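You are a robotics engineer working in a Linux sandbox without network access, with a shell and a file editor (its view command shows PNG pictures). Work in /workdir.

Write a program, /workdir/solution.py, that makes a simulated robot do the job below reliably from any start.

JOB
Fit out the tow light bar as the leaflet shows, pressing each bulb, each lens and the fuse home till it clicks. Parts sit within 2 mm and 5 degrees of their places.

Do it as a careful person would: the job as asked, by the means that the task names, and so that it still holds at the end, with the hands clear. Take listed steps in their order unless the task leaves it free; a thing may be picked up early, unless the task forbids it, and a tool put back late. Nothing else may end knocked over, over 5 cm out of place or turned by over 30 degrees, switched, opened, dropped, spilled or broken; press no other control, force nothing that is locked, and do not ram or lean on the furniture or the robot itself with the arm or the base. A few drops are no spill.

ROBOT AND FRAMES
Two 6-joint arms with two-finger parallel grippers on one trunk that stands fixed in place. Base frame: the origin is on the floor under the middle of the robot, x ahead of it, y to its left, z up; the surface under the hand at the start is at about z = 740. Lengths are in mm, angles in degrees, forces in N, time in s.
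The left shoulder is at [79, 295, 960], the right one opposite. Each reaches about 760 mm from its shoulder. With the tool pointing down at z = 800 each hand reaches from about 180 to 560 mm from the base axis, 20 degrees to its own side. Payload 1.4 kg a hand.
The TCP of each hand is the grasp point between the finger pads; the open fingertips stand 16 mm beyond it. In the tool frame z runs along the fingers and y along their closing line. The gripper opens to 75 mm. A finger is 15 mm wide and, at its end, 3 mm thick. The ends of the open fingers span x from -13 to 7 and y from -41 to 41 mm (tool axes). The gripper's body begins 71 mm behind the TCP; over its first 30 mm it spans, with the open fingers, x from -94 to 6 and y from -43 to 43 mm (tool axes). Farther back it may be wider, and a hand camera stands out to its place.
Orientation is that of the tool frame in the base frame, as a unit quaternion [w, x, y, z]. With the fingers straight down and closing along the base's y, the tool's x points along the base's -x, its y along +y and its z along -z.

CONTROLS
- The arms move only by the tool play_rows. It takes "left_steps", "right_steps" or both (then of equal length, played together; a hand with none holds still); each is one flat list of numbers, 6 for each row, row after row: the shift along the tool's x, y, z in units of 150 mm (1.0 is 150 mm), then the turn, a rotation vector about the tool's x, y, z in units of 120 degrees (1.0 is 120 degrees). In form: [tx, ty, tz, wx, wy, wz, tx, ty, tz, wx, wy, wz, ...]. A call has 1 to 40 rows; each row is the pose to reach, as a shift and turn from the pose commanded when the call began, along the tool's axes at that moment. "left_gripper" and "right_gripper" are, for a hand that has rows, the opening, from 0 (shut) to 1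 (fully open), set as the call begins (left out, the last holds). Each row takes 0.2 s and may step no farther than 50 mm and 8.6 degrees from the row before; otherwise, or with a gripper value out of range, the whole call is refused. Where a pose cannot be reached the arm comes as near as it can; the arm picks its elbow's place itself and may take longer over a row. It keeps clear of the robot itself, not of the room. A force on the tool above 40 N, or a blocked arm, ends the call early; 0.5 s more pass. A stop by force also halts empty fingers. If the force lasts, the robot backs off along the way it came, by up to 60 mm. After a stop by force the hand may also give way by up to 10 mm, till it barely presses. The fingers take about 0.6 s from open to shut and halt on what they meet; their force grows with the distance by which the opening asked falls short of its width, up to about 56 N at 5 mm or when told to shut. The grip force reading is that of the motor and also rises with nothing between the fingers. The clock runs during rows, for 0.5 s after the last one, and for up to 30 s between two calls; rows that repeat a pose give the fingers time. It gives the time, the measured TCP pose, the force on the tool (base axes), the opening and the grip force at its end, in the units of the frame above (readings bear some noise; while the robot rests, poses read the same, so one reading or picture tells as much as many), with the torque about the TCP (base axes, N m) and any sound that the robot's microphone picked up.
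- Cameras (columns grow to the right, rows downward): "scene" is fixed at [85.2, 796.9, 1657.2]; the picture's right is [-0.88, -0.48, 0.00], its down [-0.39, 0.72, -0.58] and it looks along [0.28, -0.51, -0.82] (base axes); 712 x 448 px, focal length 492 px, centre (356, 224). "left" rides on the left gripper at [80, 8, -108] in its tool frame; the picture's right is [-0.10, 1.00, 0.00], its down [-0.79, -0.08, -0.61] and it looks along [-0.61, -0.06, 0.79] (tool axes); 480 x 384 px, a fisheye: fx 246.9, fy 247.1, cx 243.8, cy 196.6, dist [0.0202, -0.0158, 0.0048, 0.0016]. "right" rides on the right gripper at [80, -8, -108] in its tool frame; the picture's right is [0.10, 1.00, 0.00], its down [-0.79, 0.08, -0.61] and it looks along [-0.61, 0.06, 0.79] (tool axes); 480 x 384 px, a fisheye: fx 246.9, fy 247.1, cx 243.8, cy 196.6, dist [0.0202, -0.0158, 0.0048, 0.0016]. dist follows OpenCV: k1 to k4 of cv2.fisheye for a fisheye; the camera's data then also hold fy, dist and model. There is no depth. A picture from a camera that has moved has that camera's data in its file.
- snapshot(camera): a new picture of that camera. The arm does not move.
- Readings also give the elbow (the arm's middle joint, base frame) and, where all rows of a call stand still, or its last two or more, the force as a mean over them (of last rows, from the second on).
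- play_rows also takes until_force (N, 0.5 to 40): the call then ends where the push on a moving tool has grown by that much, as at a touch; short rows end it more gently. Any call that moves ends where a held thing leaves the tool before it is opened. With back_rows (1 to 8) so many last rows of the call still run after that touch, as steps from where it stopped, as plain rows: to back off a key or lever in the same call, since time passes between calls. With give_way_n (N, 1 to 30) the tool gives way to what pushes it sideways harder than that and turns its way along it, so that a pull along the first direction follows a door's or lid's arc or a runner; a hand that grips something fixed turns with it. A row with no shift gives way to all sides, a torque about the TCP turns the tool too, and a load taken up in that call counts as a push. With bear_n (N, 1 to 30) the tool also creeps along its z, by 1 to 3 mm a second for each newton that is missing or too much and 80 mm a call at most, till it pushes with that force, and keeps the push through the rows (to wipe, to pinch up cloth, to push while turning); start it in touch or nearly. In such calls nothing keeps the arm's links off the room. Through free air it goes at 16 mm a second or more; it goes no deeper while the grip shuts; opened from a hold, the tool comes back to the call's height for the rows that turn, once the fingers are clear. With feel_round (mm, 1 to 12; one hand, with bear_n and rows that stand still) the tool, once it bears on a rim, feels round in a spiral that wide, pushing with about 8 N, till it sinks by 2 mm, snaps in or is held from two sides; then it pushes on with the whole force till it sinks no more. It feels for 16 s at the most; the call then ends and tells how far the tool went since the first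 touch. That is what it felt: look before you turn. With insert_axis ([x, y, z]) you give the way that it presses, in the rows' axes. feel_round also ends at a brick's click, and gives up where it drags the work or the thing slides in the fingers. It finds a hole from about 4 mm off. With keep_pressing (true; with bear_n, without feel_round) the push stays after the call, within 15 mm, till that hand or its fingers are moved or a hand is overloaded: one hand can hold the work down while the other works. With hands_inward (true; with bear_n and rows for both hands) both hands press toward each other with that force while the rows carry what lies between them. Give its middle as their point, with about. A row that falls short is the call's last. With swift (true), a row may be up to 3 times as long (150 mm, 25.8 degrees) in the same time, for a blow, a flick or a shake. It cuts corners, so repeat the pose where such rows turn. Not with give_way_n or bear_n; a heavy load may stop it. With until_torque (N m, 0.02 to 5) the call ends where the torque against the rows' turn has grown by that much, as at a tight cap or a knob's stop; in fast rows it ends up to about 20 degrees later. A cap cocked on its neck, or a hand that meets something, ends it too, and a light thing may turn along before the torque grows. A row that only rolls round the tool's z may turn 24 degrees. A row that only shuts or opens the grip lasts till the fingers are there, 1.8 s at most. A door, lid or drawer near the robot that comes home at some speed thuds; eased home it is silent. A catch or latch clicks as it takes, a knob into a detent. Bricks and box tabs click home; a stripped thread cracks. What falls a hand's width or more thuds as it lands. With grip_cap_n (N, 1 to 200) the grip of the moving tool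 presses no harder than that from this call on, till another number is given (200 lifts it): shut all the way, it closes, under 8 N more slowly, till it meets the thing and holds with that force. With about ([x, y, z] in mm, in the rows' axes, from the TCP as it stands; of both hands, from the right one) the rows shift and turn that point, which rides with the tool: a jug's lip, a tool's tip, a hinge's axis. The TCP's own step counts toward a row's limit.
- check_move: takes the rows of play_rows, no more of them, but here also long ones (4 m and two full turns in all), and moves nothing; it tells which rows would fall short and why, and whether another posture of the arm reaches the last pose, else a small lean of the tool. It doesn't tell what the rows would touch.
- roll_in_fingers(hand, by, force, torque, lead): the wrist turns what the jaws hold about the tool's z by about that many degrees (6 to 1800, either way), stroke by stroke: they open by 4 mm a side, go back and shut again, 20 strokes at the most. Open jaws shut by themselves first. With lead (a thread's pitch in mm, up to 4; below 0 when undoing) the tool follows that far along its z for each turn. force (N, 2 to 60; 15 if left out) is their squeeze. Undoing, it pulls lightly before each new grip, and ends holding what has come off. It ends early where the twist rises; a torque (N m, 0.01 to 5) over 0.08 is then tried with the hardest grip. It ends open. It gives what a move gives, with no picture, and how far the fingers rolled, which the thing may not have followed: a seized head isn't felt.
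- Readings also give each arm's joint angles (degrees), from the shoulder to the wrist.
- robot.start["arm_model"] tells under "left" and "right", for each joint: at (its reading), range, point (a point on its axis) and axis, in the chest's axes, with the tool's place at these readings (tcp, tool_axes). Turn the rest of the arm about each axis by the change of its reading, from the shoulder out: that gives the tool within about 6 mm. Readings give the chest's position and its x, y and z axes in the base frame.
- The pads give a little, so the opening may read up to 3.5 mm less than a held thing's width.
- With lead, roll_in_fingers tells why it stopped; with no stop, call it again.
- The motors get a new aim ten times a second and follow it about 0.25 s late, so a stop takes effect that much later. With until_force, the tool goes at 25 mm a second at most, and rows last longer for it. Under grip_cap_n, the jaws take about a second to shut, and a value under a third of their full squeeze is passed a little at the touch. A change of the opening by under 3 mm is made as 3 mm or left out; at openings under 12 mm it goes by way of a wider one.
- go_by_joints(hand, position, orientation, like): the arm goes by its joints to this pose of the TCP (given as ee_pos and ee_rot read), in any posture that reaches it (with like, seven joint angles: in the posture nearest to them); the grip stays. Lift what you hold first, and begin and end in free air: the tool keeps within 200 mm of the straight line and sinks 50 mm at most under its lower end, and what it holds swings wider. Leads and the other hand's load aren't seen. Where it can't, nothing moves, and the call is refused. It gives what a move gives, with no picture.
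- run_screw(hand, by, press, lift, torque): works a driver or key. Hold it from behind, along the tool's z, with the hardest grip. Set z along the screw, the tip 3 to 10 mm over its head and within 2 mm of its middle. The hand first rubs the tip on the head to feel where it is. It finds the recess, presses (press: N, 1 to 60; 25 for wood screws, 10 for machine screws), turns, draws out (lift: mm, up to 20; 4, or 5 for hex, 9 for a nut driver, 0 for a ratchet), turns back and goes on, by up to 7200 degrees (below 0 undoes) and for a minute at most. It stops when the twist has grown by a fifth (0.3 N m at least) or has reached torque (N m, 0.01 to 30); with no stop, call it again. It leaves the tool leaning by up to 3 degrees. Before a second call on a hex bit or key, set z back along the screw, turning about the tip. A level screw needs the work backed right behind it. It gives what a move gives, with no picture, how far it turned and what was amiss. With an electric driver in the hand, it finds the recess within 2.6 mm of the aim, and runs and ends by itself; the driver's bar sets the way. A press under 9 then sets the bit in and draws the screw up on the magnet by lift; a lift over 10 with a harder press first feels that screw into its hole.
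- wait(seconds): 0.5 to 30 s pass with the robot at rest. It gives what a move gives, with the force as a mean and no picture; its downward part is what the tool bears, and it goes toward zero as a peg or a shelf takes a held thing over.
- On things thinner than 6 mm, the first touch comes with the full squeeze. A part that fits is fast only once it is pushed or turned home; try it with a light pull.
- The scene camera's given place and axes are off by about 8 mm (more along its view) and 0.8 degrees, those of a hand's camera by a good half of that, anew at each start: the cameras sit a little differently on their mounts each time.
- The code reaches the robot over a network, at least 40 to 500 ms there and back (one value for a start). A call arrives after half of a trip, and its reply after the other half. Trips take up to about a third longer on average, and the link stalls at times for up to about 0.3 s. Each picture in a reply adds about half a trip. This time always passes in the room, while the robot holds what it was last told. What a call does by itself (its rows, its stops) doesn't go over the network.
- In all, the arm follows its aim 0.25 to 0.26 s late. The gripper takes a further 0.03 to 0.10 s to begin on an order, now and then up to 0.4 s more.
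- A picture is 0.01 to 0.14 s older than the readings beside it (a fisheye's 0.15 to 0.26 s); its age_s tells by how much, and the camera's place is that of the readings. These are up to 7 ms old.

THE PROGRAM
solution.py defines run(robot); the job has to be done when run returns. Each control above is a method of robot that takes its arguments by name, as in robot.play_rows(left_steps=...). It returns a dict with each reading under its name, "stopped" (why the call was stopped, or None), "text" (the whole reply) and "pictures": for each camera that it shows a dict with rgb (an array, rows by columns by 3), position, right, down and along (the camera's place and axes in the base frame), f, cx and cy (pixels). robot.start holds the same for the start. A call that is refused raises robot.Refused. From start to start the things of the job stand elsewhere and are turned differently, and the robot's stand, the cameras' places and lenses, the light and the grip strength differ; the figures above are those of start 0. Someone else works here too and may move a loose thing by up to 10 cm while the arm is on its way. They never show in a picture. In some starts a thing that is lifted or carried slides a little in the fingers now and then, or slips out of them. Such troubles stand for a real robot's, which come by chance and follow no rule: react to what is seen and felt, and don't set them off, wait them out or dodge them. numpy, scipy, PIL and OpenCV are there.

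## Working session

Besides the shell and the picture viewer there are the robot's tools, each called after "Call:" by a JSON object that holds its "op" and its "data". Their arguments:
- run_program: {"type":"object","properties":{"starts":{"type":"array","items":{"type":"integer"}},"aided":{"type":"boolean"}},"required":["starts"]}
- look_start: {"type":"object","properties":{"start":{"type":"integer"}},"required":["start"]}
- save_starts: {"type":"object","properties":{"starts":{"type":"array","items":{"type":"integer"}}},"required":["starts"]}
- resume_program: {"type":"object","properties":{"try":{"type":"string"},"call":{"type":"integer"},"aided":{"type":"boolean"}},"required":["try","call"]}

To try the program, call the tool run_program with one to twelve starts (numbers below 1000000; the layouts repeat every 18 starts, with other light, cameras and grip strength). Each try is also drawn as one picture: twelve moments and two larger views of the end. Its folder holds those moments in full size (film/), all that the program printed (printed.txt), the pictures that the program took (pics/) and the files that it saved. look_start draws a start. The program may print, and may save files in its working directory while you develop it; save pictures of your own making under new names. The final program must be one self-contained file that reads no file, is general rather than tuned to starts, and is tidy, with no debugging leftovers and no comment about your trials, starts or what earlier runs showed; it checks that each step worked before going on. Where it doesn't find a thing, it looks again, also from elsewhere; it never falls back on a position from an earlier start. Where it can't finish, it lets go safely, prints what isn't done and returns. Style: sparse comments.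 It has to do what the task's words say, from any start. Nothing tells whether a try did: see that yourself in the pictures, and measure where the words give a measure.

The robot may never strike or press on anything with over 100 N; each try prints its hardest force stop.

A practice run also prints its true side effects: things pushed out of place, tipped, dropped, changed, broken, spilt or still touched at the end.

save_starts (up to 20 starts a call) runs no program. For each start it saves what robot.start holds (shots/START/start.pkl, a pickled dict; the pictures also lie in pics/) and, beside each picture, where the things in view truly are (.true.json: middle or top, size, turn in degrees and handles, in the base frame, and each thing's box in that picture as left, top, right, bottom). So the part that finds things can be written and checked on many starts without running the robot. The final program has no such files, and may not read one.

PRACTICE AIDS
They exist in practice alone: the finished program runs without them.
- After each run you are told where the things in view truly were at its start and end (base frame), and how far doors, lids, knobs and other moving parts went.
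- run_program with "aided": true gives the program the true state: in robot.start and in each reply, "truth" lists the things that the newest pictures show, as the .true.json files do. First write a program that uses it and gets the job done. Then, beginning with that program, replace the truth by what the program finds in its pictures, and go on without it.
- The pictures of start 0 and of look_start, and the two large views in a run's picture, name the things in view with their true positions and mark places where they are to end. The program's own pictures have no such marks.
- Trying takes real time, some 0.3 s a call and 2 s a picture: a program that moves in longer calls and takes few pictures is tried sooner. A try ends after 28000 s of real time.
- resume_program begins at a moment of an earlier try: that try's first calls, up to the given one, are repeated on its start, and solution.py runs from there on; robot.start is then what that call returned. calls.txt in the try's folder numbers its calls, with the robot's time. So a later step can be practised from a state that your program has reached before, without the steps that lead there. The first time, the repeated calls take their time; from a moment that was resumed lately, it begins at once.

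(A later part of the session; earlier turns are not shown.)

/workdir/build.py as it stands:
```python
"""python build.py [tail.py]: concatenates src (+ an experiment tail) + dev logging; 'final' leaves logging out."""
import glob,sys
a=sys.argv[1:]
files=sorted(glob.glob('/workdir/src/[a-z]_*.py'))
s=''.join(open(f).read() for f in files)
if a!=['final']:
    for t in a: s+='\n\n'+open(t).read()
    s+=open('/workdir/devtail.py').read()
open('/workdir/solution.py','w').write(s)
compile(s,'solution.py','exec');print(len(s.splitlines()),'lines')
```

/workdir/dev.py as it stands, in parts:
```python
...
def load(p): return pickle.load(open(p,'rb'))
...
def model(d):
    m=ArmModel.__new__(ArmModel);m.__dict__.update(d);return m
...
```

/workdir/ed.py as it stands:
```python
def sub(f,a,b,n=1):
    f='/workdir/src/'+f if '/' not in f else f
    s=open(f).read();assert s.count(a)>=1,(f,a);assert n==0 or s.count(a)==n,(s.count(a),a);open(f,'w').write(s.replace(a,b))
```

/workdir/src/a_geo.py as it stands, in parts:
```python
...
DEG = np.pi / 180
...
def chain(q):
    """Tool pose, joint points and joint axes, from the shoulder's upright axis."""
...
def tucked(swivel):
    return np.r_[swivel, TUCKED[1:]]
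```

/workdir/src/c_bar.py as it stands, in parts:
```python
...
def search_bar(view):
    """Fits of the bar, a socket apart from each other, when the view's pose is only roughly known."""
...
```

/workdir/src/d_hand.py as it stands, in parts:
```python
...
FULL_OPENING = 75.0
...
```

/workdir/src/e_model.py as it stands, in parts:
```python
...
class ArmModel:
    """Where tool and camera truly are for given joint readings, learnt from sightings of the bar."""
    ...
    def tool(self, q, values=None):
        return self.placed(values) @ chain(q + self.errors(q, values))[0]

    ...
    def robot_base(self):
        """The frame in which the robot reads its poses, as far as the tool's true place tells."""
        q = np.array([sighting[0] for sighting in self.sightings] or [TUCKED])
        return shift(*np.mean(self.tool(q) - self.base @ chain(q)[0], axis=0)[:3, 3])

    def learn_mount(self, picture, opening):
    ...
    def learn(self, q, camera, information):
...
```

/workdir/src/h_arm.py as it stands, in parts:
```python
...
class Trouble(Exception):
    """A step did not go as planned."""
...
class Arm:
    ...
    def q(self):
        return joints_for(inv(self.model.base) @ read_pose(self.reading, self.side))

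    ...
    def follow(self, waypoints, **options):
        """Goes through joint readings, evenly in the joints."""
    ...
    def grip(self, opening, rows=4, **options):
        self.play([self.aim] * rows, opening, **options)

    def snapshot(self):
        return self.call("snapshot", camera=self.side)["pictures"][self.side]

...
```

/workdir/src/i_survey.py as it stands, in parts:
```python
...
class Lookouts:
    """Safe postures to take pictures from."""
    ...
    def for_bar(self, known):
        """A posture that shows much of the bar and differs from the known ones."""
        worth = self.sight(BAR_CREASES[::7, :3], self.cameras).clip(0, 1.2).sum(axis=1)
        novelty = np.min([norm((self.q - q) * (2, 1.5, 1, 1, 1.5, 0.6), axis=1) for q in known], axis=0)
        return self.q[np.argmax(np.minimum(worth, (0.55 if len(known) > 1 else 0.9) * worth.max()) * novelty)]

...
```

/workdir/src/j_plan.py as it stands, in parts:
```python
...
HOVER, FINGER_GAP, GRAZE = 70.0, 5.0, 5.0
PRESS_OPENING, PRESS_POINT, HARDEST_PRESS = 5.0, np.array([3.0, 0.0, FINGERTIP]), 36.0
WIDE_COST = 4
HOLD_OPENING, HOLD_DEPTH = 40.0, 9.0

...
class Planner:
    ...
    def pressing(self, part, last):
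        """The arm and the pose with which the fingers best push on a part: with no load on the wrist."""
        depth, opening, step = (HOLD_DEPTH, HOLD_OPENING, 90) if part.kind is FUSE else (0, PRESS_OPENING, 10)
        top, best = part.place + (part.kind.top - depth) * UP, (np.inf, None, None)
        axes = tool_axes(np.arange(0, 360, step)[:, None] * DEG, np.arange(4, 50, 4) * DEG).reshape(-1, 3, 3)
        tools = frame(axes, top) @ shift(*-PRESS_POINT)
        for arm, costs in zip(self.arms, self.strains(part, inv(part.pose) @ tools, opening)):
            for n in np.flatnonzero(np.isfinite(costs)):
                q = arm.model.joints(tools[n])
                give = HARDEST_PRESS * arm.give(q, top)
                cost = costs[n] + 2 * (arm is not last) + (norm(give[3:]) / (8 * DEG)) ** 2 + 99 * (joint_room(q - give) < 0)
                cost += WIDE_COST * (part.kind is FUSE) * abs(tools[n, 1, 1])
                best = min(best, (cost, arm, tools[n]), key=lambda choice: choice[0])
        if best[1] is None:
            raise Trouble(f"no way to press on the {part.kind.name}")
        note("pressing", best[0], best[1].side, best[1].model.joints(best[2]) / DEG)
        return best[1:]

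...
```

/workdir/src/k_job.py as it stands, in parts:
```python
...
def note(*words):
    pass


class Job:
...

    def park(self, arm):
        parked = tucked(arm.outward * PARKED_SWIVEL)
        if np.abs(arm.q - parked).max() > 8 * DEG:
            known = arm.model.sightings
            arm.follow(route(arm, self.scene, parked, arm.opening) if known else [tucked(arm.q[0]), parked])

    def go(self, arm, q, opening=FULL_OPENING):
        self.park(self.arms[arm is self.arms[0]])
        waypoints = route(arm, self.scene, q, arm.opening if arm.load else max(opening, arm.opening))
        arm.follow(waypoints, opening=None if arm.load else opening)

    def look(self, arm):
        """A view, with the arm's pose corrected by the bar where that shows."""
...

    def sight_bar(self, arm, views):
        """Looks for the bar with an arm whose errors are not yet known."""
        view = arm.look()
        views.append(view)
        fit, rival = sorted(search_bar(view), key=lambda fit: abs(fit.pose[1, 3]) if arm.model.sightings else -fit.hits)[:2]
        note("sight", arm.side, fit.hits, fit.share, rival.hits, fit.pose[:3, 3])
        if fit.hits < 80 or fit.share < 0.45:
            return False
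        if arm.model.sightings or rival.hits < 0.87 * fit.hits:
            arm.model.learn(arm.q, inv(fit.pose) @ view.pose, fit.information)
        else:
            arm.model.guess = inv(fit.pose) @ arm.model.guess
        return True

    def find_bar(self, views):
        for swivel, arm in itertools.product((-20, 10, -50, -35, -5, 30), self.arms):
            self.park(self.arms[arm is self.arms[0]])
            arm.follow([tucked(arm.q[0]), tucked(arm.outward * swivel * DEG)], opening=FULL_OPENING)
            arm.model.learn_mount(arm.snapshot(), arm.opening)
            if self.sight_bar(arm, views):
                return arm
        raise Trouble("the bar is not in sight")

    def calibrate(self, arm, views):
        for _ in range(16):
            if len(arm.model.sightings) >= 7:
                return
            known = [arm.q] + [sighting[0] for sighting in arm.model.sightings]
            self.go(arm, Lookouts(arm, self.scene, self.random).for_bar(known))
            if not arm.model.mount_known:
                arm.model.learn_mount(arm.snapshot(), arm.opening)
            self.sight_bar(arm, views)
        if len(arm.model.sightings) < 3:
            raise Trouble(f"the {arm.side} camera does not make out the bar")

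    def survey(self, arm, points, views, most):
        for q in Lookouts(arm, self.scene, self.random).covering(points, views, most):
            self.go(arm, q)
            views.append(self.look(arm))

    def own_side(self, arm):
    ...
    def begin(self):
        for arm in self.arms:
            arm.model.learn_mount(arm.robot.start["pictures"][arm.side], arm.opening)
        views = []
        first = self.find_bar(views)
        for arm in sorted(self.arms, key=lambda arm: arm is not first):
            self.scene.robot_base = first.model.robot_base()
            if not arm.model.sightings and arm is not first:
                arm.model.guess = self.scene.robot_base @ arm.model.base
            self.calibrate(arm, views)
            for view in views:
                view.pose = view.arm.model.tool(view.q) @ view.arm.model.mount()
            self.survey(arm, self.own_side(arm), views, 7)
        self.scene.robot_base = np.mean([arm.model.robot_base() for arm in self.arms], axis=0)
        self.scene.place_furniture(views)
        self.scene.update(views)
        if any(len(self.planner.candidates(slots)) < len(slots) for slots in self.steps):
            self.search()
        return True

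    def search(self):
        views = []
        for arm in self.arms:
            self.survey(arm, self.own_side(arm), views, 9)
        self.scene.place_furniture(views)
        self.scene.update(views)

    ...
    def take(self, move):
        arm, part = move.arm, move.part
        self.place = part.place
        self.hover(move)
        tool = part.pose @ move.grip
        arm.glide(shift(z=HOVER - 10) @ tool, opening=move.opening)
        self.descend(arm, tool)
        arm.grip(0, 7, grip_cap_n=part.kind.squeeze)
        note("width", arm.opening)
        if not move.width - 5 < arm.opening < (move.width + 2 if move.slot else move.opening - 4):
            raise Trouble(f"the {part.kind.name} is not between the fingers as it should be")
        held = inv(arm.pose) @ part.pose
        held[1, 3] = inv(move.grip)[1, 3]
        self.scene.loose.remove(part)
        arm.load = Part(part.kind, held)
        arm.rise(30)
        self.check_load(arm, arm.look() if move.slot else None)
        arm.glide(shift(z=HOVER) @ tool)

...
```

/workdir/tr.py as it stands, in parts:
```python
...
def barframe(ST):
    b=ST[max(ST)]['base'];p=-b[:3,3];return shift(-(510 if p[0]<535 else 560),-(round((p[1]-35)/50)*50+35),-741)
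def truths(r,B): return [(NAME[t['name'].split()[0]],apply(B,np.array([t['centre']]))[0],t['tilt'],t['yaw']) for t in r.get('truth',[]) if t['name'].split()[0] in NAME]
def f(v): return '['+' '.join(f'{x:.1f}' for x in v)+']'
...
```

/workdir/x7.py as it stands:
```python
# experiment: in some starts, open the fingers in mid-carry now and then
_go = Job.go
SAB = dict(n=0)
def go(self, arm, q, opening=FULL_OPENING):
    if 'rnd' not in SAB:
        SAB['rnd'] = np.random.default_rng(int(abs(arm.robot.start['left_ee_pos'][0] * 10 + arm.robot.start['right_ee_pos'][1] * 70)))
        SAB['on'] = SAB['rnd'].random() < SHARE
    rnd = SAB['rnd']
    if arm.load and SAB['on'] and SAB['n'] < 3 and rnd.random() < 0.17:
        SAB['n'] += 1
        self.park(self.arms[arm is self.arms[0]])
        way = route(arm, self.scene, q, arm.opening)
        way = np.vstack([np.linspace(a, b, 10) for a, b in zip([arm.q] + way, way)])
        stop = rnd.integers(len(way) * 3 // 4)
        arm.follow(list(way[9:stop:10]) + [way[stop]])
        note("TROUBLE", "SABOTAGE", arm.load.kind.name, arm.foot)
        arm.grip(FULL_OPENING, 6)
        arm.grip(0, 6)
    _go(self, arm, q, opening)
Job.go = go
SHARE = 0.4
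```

```bash
cd /workdir && python tr.py 022_start11 125 147 158 162; python tr.py 022_start12 94 114 126 131; python tr.py 022_start6 109 130
```

```text
125 r [0.8 -0.6 64.8] [-0.0 -0.4] true  [0 0 67] 1 F [-2.1 -0.1 1.5] w 28.4   
126 r [1.1 -0.6 62.9] [-0.0 -0.3] true  [0 0 66] 1 F [-4.4 0.7 4.8] w 28.4   
127 snapshot held [-0.2 -0.0 -0.2] [-0.1 -0.0 0.1] | end [1.1 -0.9 46.2] 4.80
128 r [1.2 -0.3 63.5] [0.1 -0.4] true  [0 0 66] 1 F [-1.5 1.3 1.7] w 28.4   
129 r [1.2 -0.4 63.5] [0.1 -0.4] true  [0 0 66] 1 F [0.5 -0.7 0.2] w 40.3   
130 r [-10.9 -0.3 92.6]  true fus [0 0 66] 1 F [-0.9 -1.0 -0.5] w 40.3   
131 r [-10.8 -0.3 138.9]  true fus [0 0 66] 1 F [0.7 -0.7 0.3] w 40.3   
132 r [-1.2 1.3 130.4]  true fus [0 0 66] 1 F [-0.9 0.6 0.5] w 40.3   
133 snapshot bar 22 0.58 [1.1 0.4 0.3]
134 r [2.0 0.0 108.8]  true fus [0 0 66] 1 F [-0.5 -0.4 0.2] w 40.3   
135 r [-0.1 1.0 104.7]  true fus [0 0 66] 1 F [0.2 0.0 0.5] w 40.3   
136 r [0.5 0.5 80.8]  true fus [0 0 66] 1 F [-0.4 -0.3 0.4] w 40.3   
137 r [-0.1 1.0 78.7]  true fus [0 0 66] 1 F [0.8 0.1 1.0] w 40.3   at [-0.1 0.2 -0.1]
138 r [0.9 0.5 77.2]  true fus [0 0 67] 1 F [-0.4 -0.2 -0.1] w 8.1   contact right 16.00 [1.0 -0.3 -1.6] 8.10
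139 r [0.6 0.3 71.1]  true fus [0 0 62] 0 F [0.9 1.0 5.5] w 8.1   
140 r [-0.1 0.6 69.5]  true fus [0 0 60] 1 F [0.7 0.2 12.5] w 8.1   
141 r [-0.3 0.6 67.8]  true fus [0 0 59] 0 F [0.2 0.3 15.5] w 8.1   
142 r [-0.8 0.9 67.3]  true fus [0 0 59] 1 F [-0.1 -0.1 19.9] w 8.1   
143 r [-2.3 1.3 65.9]  true fus [0 0 59] 1 F [-0.4 -1.2 22.4] w 8.1   
144 r [-4.0 2.0 63.4]  true fus [0 0 59] 1 F [0.7 -0.3 27.9] w 8.1   
145 r [-5.3 2.2 60.4]  true fus [0 0 59] 1 F [-0.4 0.5 31.8] w 8.1   
146 r [0.9 0.3 69.2]  true fus [0 0 59] 1 F [-0.4 0.7 1.2] w 8.1   
147 r [11.4 -0.6 70.1]  true fus [0 0 59] 1 F [1.9 -0.1 2.7] w 40.0   

158 r [0.6 -0.7 80.8]  true fus [0 0 59] 1 F [-0.5 -0.1 0.9] w 8.1   contact right 12.00 [0.7 -0.6 1.9] 8.10
159 r [0.1 -0.3 79.7]  true fus [0 0 59] 1 F [-0.4 -0.4 7.1] w 7.9   
160 r [-0.2 -0.6 78.0]  true fus [0 0 58] 1 F [-0.8 -0.5 11.0] w 7.9   
161 r [-0.8 -0.9 75.7]  true fus [0 0 56] 1 F [0.3 0.2 16.4] w 7.9 SNAP  
162 r [1.0 -1.2 77.2]  true fus [0 0 56] 1 F [0.6 0.2 1.0] w 7.9   

94 r [0.4 0.5 62.9] [-0.1 -0.6] true  [0 0 67] 0 F [-5.9 -0.5 4.4] w 28.5   
95 snapshot held [-0.1 0.1 -0.0] [-0.0 0.0 0.0] | end [0.6 0.4 46.0] 4.40
96 r [-0.0 1.0 63.1] [-0.1 -0.6] true  [0 0 67] 0 F [-0.4 -0.7 1.2] w 28.5   
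97 r [-0.0 0.9 63.2] [-0.1 -0.6] true  [0 0 67] 0 F [0.6 -1.0 -0.5] w 40.3   
98 r [-9.9 1.1 92.1]  true fus [0 0 67] 0 F [0.7 0.1 -0.2] w 40.3   
99 r [-11.1 0.4 133.5]  true fus [0 0 67] 0 F [-0.2 -0.2 -0.2] w 40.3   
100 r [-1.3 -1.3 129.9]  true fus [0 0 67] 0 F [0.2 0.1 -0.4] w 40.3   
101 snapshot bar 147 0.57 [2.8 -0.3 -0.1]
102 r [1.4 0.9 108.4]  true fus [0 0 67] 0 F [0.4 0.4 0.9] w 40.3   
103 r [0.8 1.2 79.7]  true fus [0 0 67] 0 F [-0.3 0.6 -0.1] w 40.3   
104 r [0.4 1.0 78.7]  true fus [0 0 67] 0 F [-0.6 -0.1 0.9] w 40.3   at [0.0 0.8 -0.1]
105 r [0.1 0.4 77.3]  true fus [0 0 67] 1 F [0.8 0.0 0.7] w 28.5   contact right 12.00 [-0.3 0.2 -1.6] 28.5
106 r [-0.9 -0.4 71.3]  true fus [0 0 62] 0 F [-0.2 0.2 6.9] w 28.5   
107 r [-1.4 -0.5 70.6]  true fus [0 0 61] 1 F [-0.3 -0.1 12.5] w 28.5   
108 r [-2.0 -1.1 69.7]  true fus [0 0 60] 1 F [-1.2 0.2 17.0] w 28.5   
109 r [-2.9 -0.8 69.1]  true fus [0 0 59] 1 F [-0.1 0.0 20.5] w 28.5   
110 r [-4.5 -1.6 68.0]  true fus [0 0 59] 1 F [-0.9 -0.3 25.1] w 28.5   
111 r [-7.0 -3.0 63.9]  true fus [0 0 59] 0 F [-1.1 0.8 28.9] w 28.5   
112 r [-8.0 -2.8 63.3]  true fus [0 0 59] 1 F [-1.7 -0.2 34.5] w 28.5   
113 r [-1.1 -0.4 69.2]  true fus [0 0 59] 1 F [2.8 1.8 2.0] w 28.5  5 (right hand): the arm was blocked TROUBLE right arm: stopped in row 5 (rig
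114 l [-330.7 543.3 223.1]  true red [-198 350 27] 0 F [-0.3 0.0 -0.9] w 74.9   

126 r [-2.1 -0.2 77.8]  true fus [0 0 60] 0 F [0.1 -0.1 0.1] w 28.2   contact right 20.00 [-0.6 -0.4 -1.0] 28.
127 r [-3.0 -1.6 77.5]  true fus [0 0 59] 0 F [0.0 -0.3 6.7] w 28.2   
128 r [-3.5 -1.7 77.5]  true fus [0 0 59] 0 F [-0.8 -0.2 9.4] w 28.2   
129 r [-4.2 -3.0 77.0]  true fus [0 0 59] 0 F [0.3 -0.6 14.8] w 28.2   
130 r [-5.4 -3.4 73.8]  true fus [0 0 56] 0 F [0.5 0.8 17.5] w 28.2 SNAP  
131 r [-1.9 -2.6 73.9]  true fus [0 0 56] 0 F [0.7 1.0 -2.3] w 28.2   

109 r [-1.7 0.8 70.2] [0.2 -0.2] true  [-2 1 70] 1 F [-0.3 0.0 1.6] w 28.5   
110 r [-1.9 -0.7 67.3] [0.2 -0.2] true  [-2 1 67] 1 F [-0.3 0.2 0.0] w 28.5   
111 r [-2.2 -1.0 61.4] [-0.2 0.2] true  [-2 0 61] 1 F [-0.7 -0.4 -0.1] w 28.5   end [-2.3 -1.2 44.4] -0.10
112 r [-2.7 -1.8 60.5] [-0.2 0.5] true  [-3 0 60] 1 F [0.0 0.1 -1.1] w 28.5   
113 r [-1.9 -1.4 61.5] [-0.1 0.2] true  [0 0 60] 1 F [0.6 -0.4 0.3] w 40.6   
114 r [-13.0 -2.1 88.8]  true fus [0 0 60] 1 F [0.7 -0.3 0.0] w 40.6   
115 r [-16.4 -2.4 132.8]  true fus [0 0 60] 1 F [0.4 -0.4 -0.1] w 40.6   
116 r [-0.9 0.0 130.5]  true fus [0 0 60] 1 F [-0.9 0.1 0.8] w 40.6   
117 snapshot bar 153 0.63 [0.3 -1.7 0.8]
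118 r [0.3 0.7 108.6]  true fus [0 0 60] 1 F [-1.7 0.0 0.6] w 40.6   
119 r [-0.3 -0.3 78.8]  true fus [0 0 60] 1 F [-0.2 -0.2 0.8] w 40.6   at [0.3 -0.5 -0.0]
120 r [-0.7 0.3 77.6]  true fus [0 0 60] 0 F [0.8 -0.8 0.5] w 29.2   contact right 16.00 [-0.1 0.2 -1.2] 29.2
121 r [-1.3 0.2 75.9]  true fus [0 0 60] 0 F [-0.3 0.4 7.0] w 29.2   
122 r [-1.9 0.1 75.2]  true fus [0 0 60] 1 F [0.6 1.4 11.3] w 29.2   
123 r [-1.8 0.3 73.9]  true fus [0 0 60] 0 F [-1.0 0.6 16.8] w 29.2   
124 r [-2.1 0.2 72.8]  true fus [0 0 60] 0 F [0.1 0.3 19.1] w 29.2   
125 r [-4.4 0.2 70.3]  true fus [0 0 60] 0 F [0.7 -0.3 23.6] w 29.2   
126 r [-4.4 -0.9 68.6]  true fus [0 0 60] 0 F [-1.4 -0.1 27.3] w 29.2   
127 r [-6.7 -1.0 63.3]  true fus [0 0 59] 0 F [-0.2 -0.2 30.5] w 28.9   
128 r [-7.3 -0.7 55.2]  true fus [0 0 56] 0 F [-0.1 0.6 34.5] w 28.9 SNAP  
129 r [-0.4 0.1 68.9]  true fus [0 0 56] 0 F [-1.6 -0.6 2.9] w 28.5   
130 r [-0.4 2.1 68.8]  true fus [0 0 56] 0 F [-0.6 0.9 2.5] w 39.4   
```

```bash
cd /workdir && grep -v "^[0-9]* bar" runs/022_start16/log.txt | head -70 | cut -c1-90 | awk '{printf "%s | ", $0}'
```

```text
4 sight left 11 0.05 8 [-60.0 -52.1 -35.2] | 8 sight right 281 0.58 199 [-40.2 -275.7 5.6] | 11 sight right 104 0.67 19 [10.5 -2.7 -9.9] | 14 sight right 239 0.63 158 [2.0 -0.0 -3.8] | 16 sight right 160 0.65 145 [-1.5 -1.4 3.8] | 19 sight right 259 0.62 191 [-0.6 -0.7 -0.2] | 21 sight right 244 0.60 203 [1.0 -0.5 1.3] | 24 sight right 61 0.58 45 [-1.4 -1.2 2.3] | 27 sight right 227 0.60 153 [2.0 -0.8 1.7] | 46 sight left 234 0.73 224 [-3.7 -12.6 14.1] | 49 sight left 216 0.76 193 [19.9 4.0 20.6] | 52 sight left 195 0.79 193 [-16.5 0.9 -19.1] | 54 sight left 222 0.72 212 [-3.4 -12.6 12.4] | 56 sight left 46 0.85 37 [-11.2 -14.1 -9.4] | 58 sight left 169 0.72 153 [12.7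 14.4 1.5] | 61 sight left 181 0.76 179 [-13.6 -7.1 -13.8] | 64 sight left 180 0.79 178 [12.2 -1.1 13.6] | 67 sight left 196 0.61 190 [-3.2 86.9 -1.3] | 70 sight left 204 0.75 197 [-13.9 -103.1 -4.0] | 73 sight left 206 0.73 197 [3.9 22.7 -12.1] | 76 sight left 186 0.81 166 [11.2 -5.9 18.8] | 79 sight left 198 0.57 197 [-11.9 86.4 -15.8] | 82 sight left 139 0.53 131 [29.8 2.4 31.5] | 85 sight left 209 0.72 188 [-31.3 -80.0 -30.9] | 87 sight left 164 0.77 152 [2.6 68.1 16.8] | 87 TROUBLE the left camera does not make out the bar | 92 sight left 14 0.58 11 [12.3 -74.3 17.8] | 96 sight right 246 0.51 178 [-0.1 -0.1 -0.5] | 115 sight left 266 0.79 241 [-6.3 -10.5 7.2] | 118 sight left 144 0.64 143 [15.1 86.6 18.9] | 121 sight left 244 0.73 236 [-10.6 -80.1 -16.1] | 124 sight left 140 0.73 129 [20.0 -4.5 22.6] | 127 sight left 215 0.70 201 [-23.2 -2.5 -19.4] | 129 sight left 228 0.71 217 [1.2 -15.1 8.2] | 131 sight left 242 0.74 239 [-2.8 15.0 -6.9] | 133 sight left 249 0.73 233 [-11.8 -17.8 -4.8] | 136 sight left 185 0.64 181 [21.1 103.3 21.7] | 139 sight left 210 0.77 189 [6.6 -84.2 6.3] | 142 sight left 178 0.73 165 [-20.8 4.8 -25.5] | 145 sight left 123 0.75 121 [15.5 -3.1 21.1] | 148 sight left 239 0.79 230 [-13.7 -2.6 -13.8] | 150 sight left 307 0.77 248 [-1.8 -6.3 1.3] | 152 sight left 71 0.82 66 [-12.7 -12.8 -6.2] | 154 sight left 27 0.75 23 [11.0 -7.2 21.1] | 154 TROUBLE the left camera does not make out the bar | 159 sight left 14 0.67 12 [24.4 -7.3 18.3] | 163 sight right 280 0.58 197 [0.2 1.1 -0.1] | 182 sight left 48 0.76 0 [8.2 1.7 12.9] | 185 sight left 173 0.75 103 [21.9 8.8 14.9] | 188 sight left 133 0.77 129 [-6.8 -0.2 -1.0] | 190 sight left 162 0.62 115 [-3.8 0.7 3.0] | 192 sight left 109 0.77 104 [-8.5 -6.5 -9.8] | 194 sight left 232 0.78 182 [1.5 3.1 0.9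] | 197 sight left 132 0.76 122 [2.8 0.3 -0.8] | 207 WIDE_COST 6 | 207 MOVE fuse [71.4 121.3 4.2] right 13.90 [-235.0 40.0 4.4] 20.00 | 211 hover 1.95 22.75 | 211 take [-0.6 -1.6 -0.3] 1.95 22.75 | 217 at [-0.3 0.0 -0.7] | 218 width 34.60 | 231 MOVE fuse [-237.1 39.3 3.8] right 4.39 fuse 67.00 | 233 hover 3.64 58.87 | 233 take [-0.7 0.2 0.7] 3.64 58.87 | 237 at [-0.1 -0.2 1.0] | 238 width 28.40 | 241 held [0.7 0.1 0.5] [-0.0 0.0 0.1] | 246 held [0.0 -0.0 0.0] [0.0 0.0 -0.1] | 249  step [0.0 0.0] [-1.0 -0.3 53.7] [-1.0 0.9 1.0] | 250  step [0.0 0.0] [-0.5 0.5 50.4] [0.0 -0.3 0.4] | 251  step [-0.5 0.5] [-0.1 0.6 47.9] [-1.5 -0.2 2.6] | 
```

```bash
cd /workdir && cat > an39.py <<'EOF'
from dev import *
for r in sorted(glob.glob('runs/02[0-2]_*')):
    ST=load(r+'/states.pkl');st=ST[max(ST)]
    rows=[l.split() for l in open(r+'/log.txt') if ' sight ' in l]
    ms={}
    for s in('left','right'):
        m=ArmModel.__new__(ArmModel);m.values,m.guess,m.base=st[s]['values'],st[s]['guess'],st[s]['base'];ms[s]=m
    Q={s:np.array([ST[int(w[0])-1][s]['q'] for w in rows if w[2]==s]) for s in ms}
    D={s:(ms[s].tool(Q[s])-ms[s].base@chain(Q[s])[0])[:,:3,3] for s in ms}
    e=[norm(D[a]-D[b].mean(0),axis=1).max() for a,b in(('left','right'),('right','left'))]
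    first=[]
    for w in rows:
        ok=int(w[3])>=80 and float(w[4])>=.45
        first.append(f"{w[2][0]}{w[3]}/{w[5]}")
        if ok and int(w[5])<.87*int(w[3]): break
    print(r[5:],np.round(e),len(rows),*first)
EOF
python an39.py
```

```text
020_start10 [10.  8.] 18 l184/161 l106/100 l139/125 l163/138
020_start23 [24. 23.] 14 l102/88
020_start4 [8. 9.] 15 l88/84 r247/188
020_start9 [10.  5.] 14 l205/178
021_start18 [8. 8.] 14 l309/236
021_start19 [19. 14.] 15 l338/232
021_start20 [5. 3.] 14 l202/161
021_start22 [10. 10.] 18 l97/89 l257/240 l309/253
021_start23 [23. 21.] 17 l97/91 l240/217 l162/153 l348/253
021_start24 [6. 7.] 15 l134/120 l198/168
021_start25 [7. 8.] 14 l141/120
021_start26 [4. 9.] 14 l182/151
021_start27 [16.  6.] 17 l213/202 l212/209 l277/241 l382/275
021_start28 [12. 10.] 15 l281/231
021_start29 [14. 13.] 21 l57/55 r340/249
021_start30 [20. 31.] 17 l192/168 l234/222 l212/199 l342/261
022_start0 [8. 8.] 14 l221/168
022_start1 [18. 15.] 15 l302/205
022_start11 [15. 14.] 18 l50/47 r308/231
022_start12 [18. 27.] 15 l183/165 l214/181
022_start14 [9. 7.] 15 l143/131 l112/93
022_start16 [12. 10.] 52 l11/8 r281/199
022_start17 [12. 12.] 22 l25/24 r289/207
022_start2 [5. 3.] 14 l185/156
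022_start5 [26. 23.] 16 l103/102 l267/221
022_start6 [6. 8.] 15 l151/148 l285/229
022_start8 [4. 9.] 14 l239/204
022_start9 [10.  5.] 14 l209/170
```

```bash
cd /workdir && cat > /tmp/e2.py <<'EOF'
from ed import sub
a=open('src/k_job.py').read()
i=a.index('    def sight_bar(');j=a.index('    def survey(')
a=a[:i]+'''    def sight_bar(self, arm, views):
        """Looks for the bar with an arm whose errors are not yet known; a fit that may be a socket off is not learnt."""
        view, other = arm.look(), self.other(arm)
        views.append(view)
        placed = bool(arm.model.sightings or other.model.sightings)

        def score(fit):
            return np.log1p(fit.hits) - placed * ((fit.pose @ arm.pose - arm.pose)[1, 3] / 100) ** 2

        rival, fit = sorted(search_bar(view), key=score)[-2:]
        note("sight", arm.side, fit.hits, fit.share, rival.hits, (fit.pose @ arm.pose - arm.pose)[:3, 3])
        if fit.hits < 80 or fit.share < 0.45:
            return False
        if score(fit) > score(rival) + 0.14:
            arm.model.learn(arm.q, inv(fit.pose) @ view.pose, fit.information)
        elif not placed:
            arm.model.guess = inv(fit.pose) @ arm.model.guess
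        if not other.model.sightings:
            self.scene.robot_base = arm.model.robot_base()
            other.model.guess = self.scene.robot_base @ other.model.base
        return True

    def calibrate(self, arm, views, enough, most):
        for _ in range(most):
            if len(arm.model.sightings) < enough:
                known = [arm.q] + [sighting[0] for sighting in arm.model.sightings]
                self.go(arm, Lookouts(arm, self.scene, self.random).for_bar(known))
                if not arm.model.mount_known:
                    arm.model.learn_mount(arm.snapshot(), arm.opening)
                self.sight_bar(arm, views)

    def find_bar(self, views):
        """Gives the arm that first makes sure of where the bar is."""
        for swivel, arm in itertools.product((-20, 10, -50, -35, -5, 30), self.arms):
            self.park(self.other(arm))
            arm.follow([tucked(arm.q[0]), tucked(arm.outward * swivel * DEG)], opening=FULL_OPENING)
            arm.model.learn_mount(arm.snapshot(), arm.opening)
            if self.sight_bar(arm, views):
                self.calibrate(arm, views, 1, 4)
            if arm.model.sightings:
                return arm
        raise Trouble("the bar is not in sight")

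'''+a[j:]
a=a.replace('''        for arm in sorted(self.arms, key=lambda arm: arm is not first):
            self.scene.robot_base = first.model.robot_base()
            if not arm.model.sightings and arm is not first:
                arm.model.guess = self.scene.robot_base @ arm.model.base
            self.calibrate(arm, views)
''','''        for arm in first, self.other(first):
            self.calibrate(arm, views, 7, 16)
            if len(arm.model.sightings) < 3:
                raise Trouble(f"the {arm.side} camera does not make out the bar")
''')
a=a.replace('self.park(self.arms[arm is self.arms[0]])','self.park(self.other(arm))')
a=a.replace('''    def park(self, arm):''','''    def other(self, arm):
        return self.arms[arm is self.arms[0]]

    def park(self, arm):''')
a=a.replace('''        arm.grip(0, 7, grip_cap_n=part.kind.squeeze)
        there =''','''        arm.grip(0, 7, grip_cap_n=HOLD_SQUEEZE)
        there =''')
open('src/k_job.py','w').write(a)
sub('j_plan.py','''WIDE_COST = 4
HOLD_OPENING, HOLD_DEPTH = 40.0, 9.0''','''HOLD_OPENING, HOLD_DEPTH, HOLD_SQUEEZE = 40.0, 5.0, 52.0''')
sub('j_plan.py','WIDE_COST * (','2 * (')
sub('j_plan.py','FINGERTIP]), 36.0','FINGERTIP]), 36.0')
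EOF
python /tmp/e2.py; sed -i 's/self.park(self.arms\[arm is self.arms\[0\]\])/self.park(self.other(arm))/' x7.py; python build.py x7.py; cp -r src bak/src7; grep -n "def begin" -A22 src/k_job.py
```

```text
1900 lines
107:    def begin(self):
108-        for arm in self.arms:
109-            arm.model.learn_mount(arm.robot.start["pictures"][arm.side], arm.opening)
110-        views = []
111-        first = self.find_bar(views)
112-        for arm in first, self.other(first):
113-            self.calibrate(arm, views, 7, 16)
114-            if len(arm.model.sightings) < 3:
115-                raise Trouble(f"the {arm.side} camera does not make out the bar")
116-            for view in views:
117-                view.pose = view.arm.model.tool(view.q) @ view.arm.model.mount()
118-            self.survey(arm, self.own_side(arm), views, 7)
119-        self.scene.robot_base = np.mean([arm.model.robot_base() for arm in self.arms], axis=0)
120-        self.scene.place_furniture(views)
121-        self.scene.update(views)
122-        if any(len(self.planner.candidates(slots)) < len(slots) for slots in self.steps):
123-            self.search()
124-        return True
125-
126-    def search(self):
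127-        views = []
128-        for arm in self.arms:
129-            self.survey(arm, self.own_side(arm), views, 9)
```

```bash
cd /workdir && cat > an40.py <<'EOF'
from tr import *
import re
for r in sorted(glob.glob('runs/01[89]_*')+glob.glob('runs/02*_*')):
    S,L=load(r+'/calls.pkl')
    try: ST=load(r+'/states.pkl')
    except Exception: continue
    B=barframe(ST)
    for k,(n,kw,x) in enumerate(L):
        s=x.get('stopped')
        if s and not re.search('blocked|force',s):
            side='left' if 'left_steps' in kw else 'right';st=ST[k][side];ld=st['load']
            prev=[j for j in range(k,0,-1) if not ST[j][side]['load']][0]
            p=ST.get(k+1,ST[k])[side]['pose'][:3,3]
            later=[t for n2,kw2,x2 in L[k+2:k+12] for t in truths(x2,B) if ld and t[0]==ld[0]]
            t=min(later[-5:],key=lambda t:norm(t[1][:2]-p[:2])) if later else None
            print(r[5:],k+1,'since grip',k-prev,ld and ld[0],f(p),s[15:75],'->',t and (f(t[1]),t[2]))
EOF
python an40.py
```

```text
018_start1 358 since grip 1 bulb [0.7 253.8 43.9] 5 (left hand): the held thing left the tool; the commanded p -> ('[28.0 259.0 10.0]', 79)
018_start12 448 since grip 32 bulb [-18.0 147.7 115.3] 4 (right hand): the held thing left the tool; the commanded  -> ('[0.0 170.0 65.0]', 0)
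019_start7 780 since grip 5 red lens [46.3 -292.9 142.6] 5 (right hand): the held thing left the tool; the commanded  -> ('[-114.0 -350.0 22.0]', 105)
020_start9 91 since grip 4 white lens [-160.4 -443.1 99.7] 11 (right hand): the held thing left the tool; the commanded -> ('[-273.0 -358.0 22.0]', 105)
021_start19 366 since grip 3 bulb [57.0 -72.6 88.2] 5 (left hand): the held thing left the tool; the commanded p -> ('[61.0 -107.0 10.0]', 79)
```

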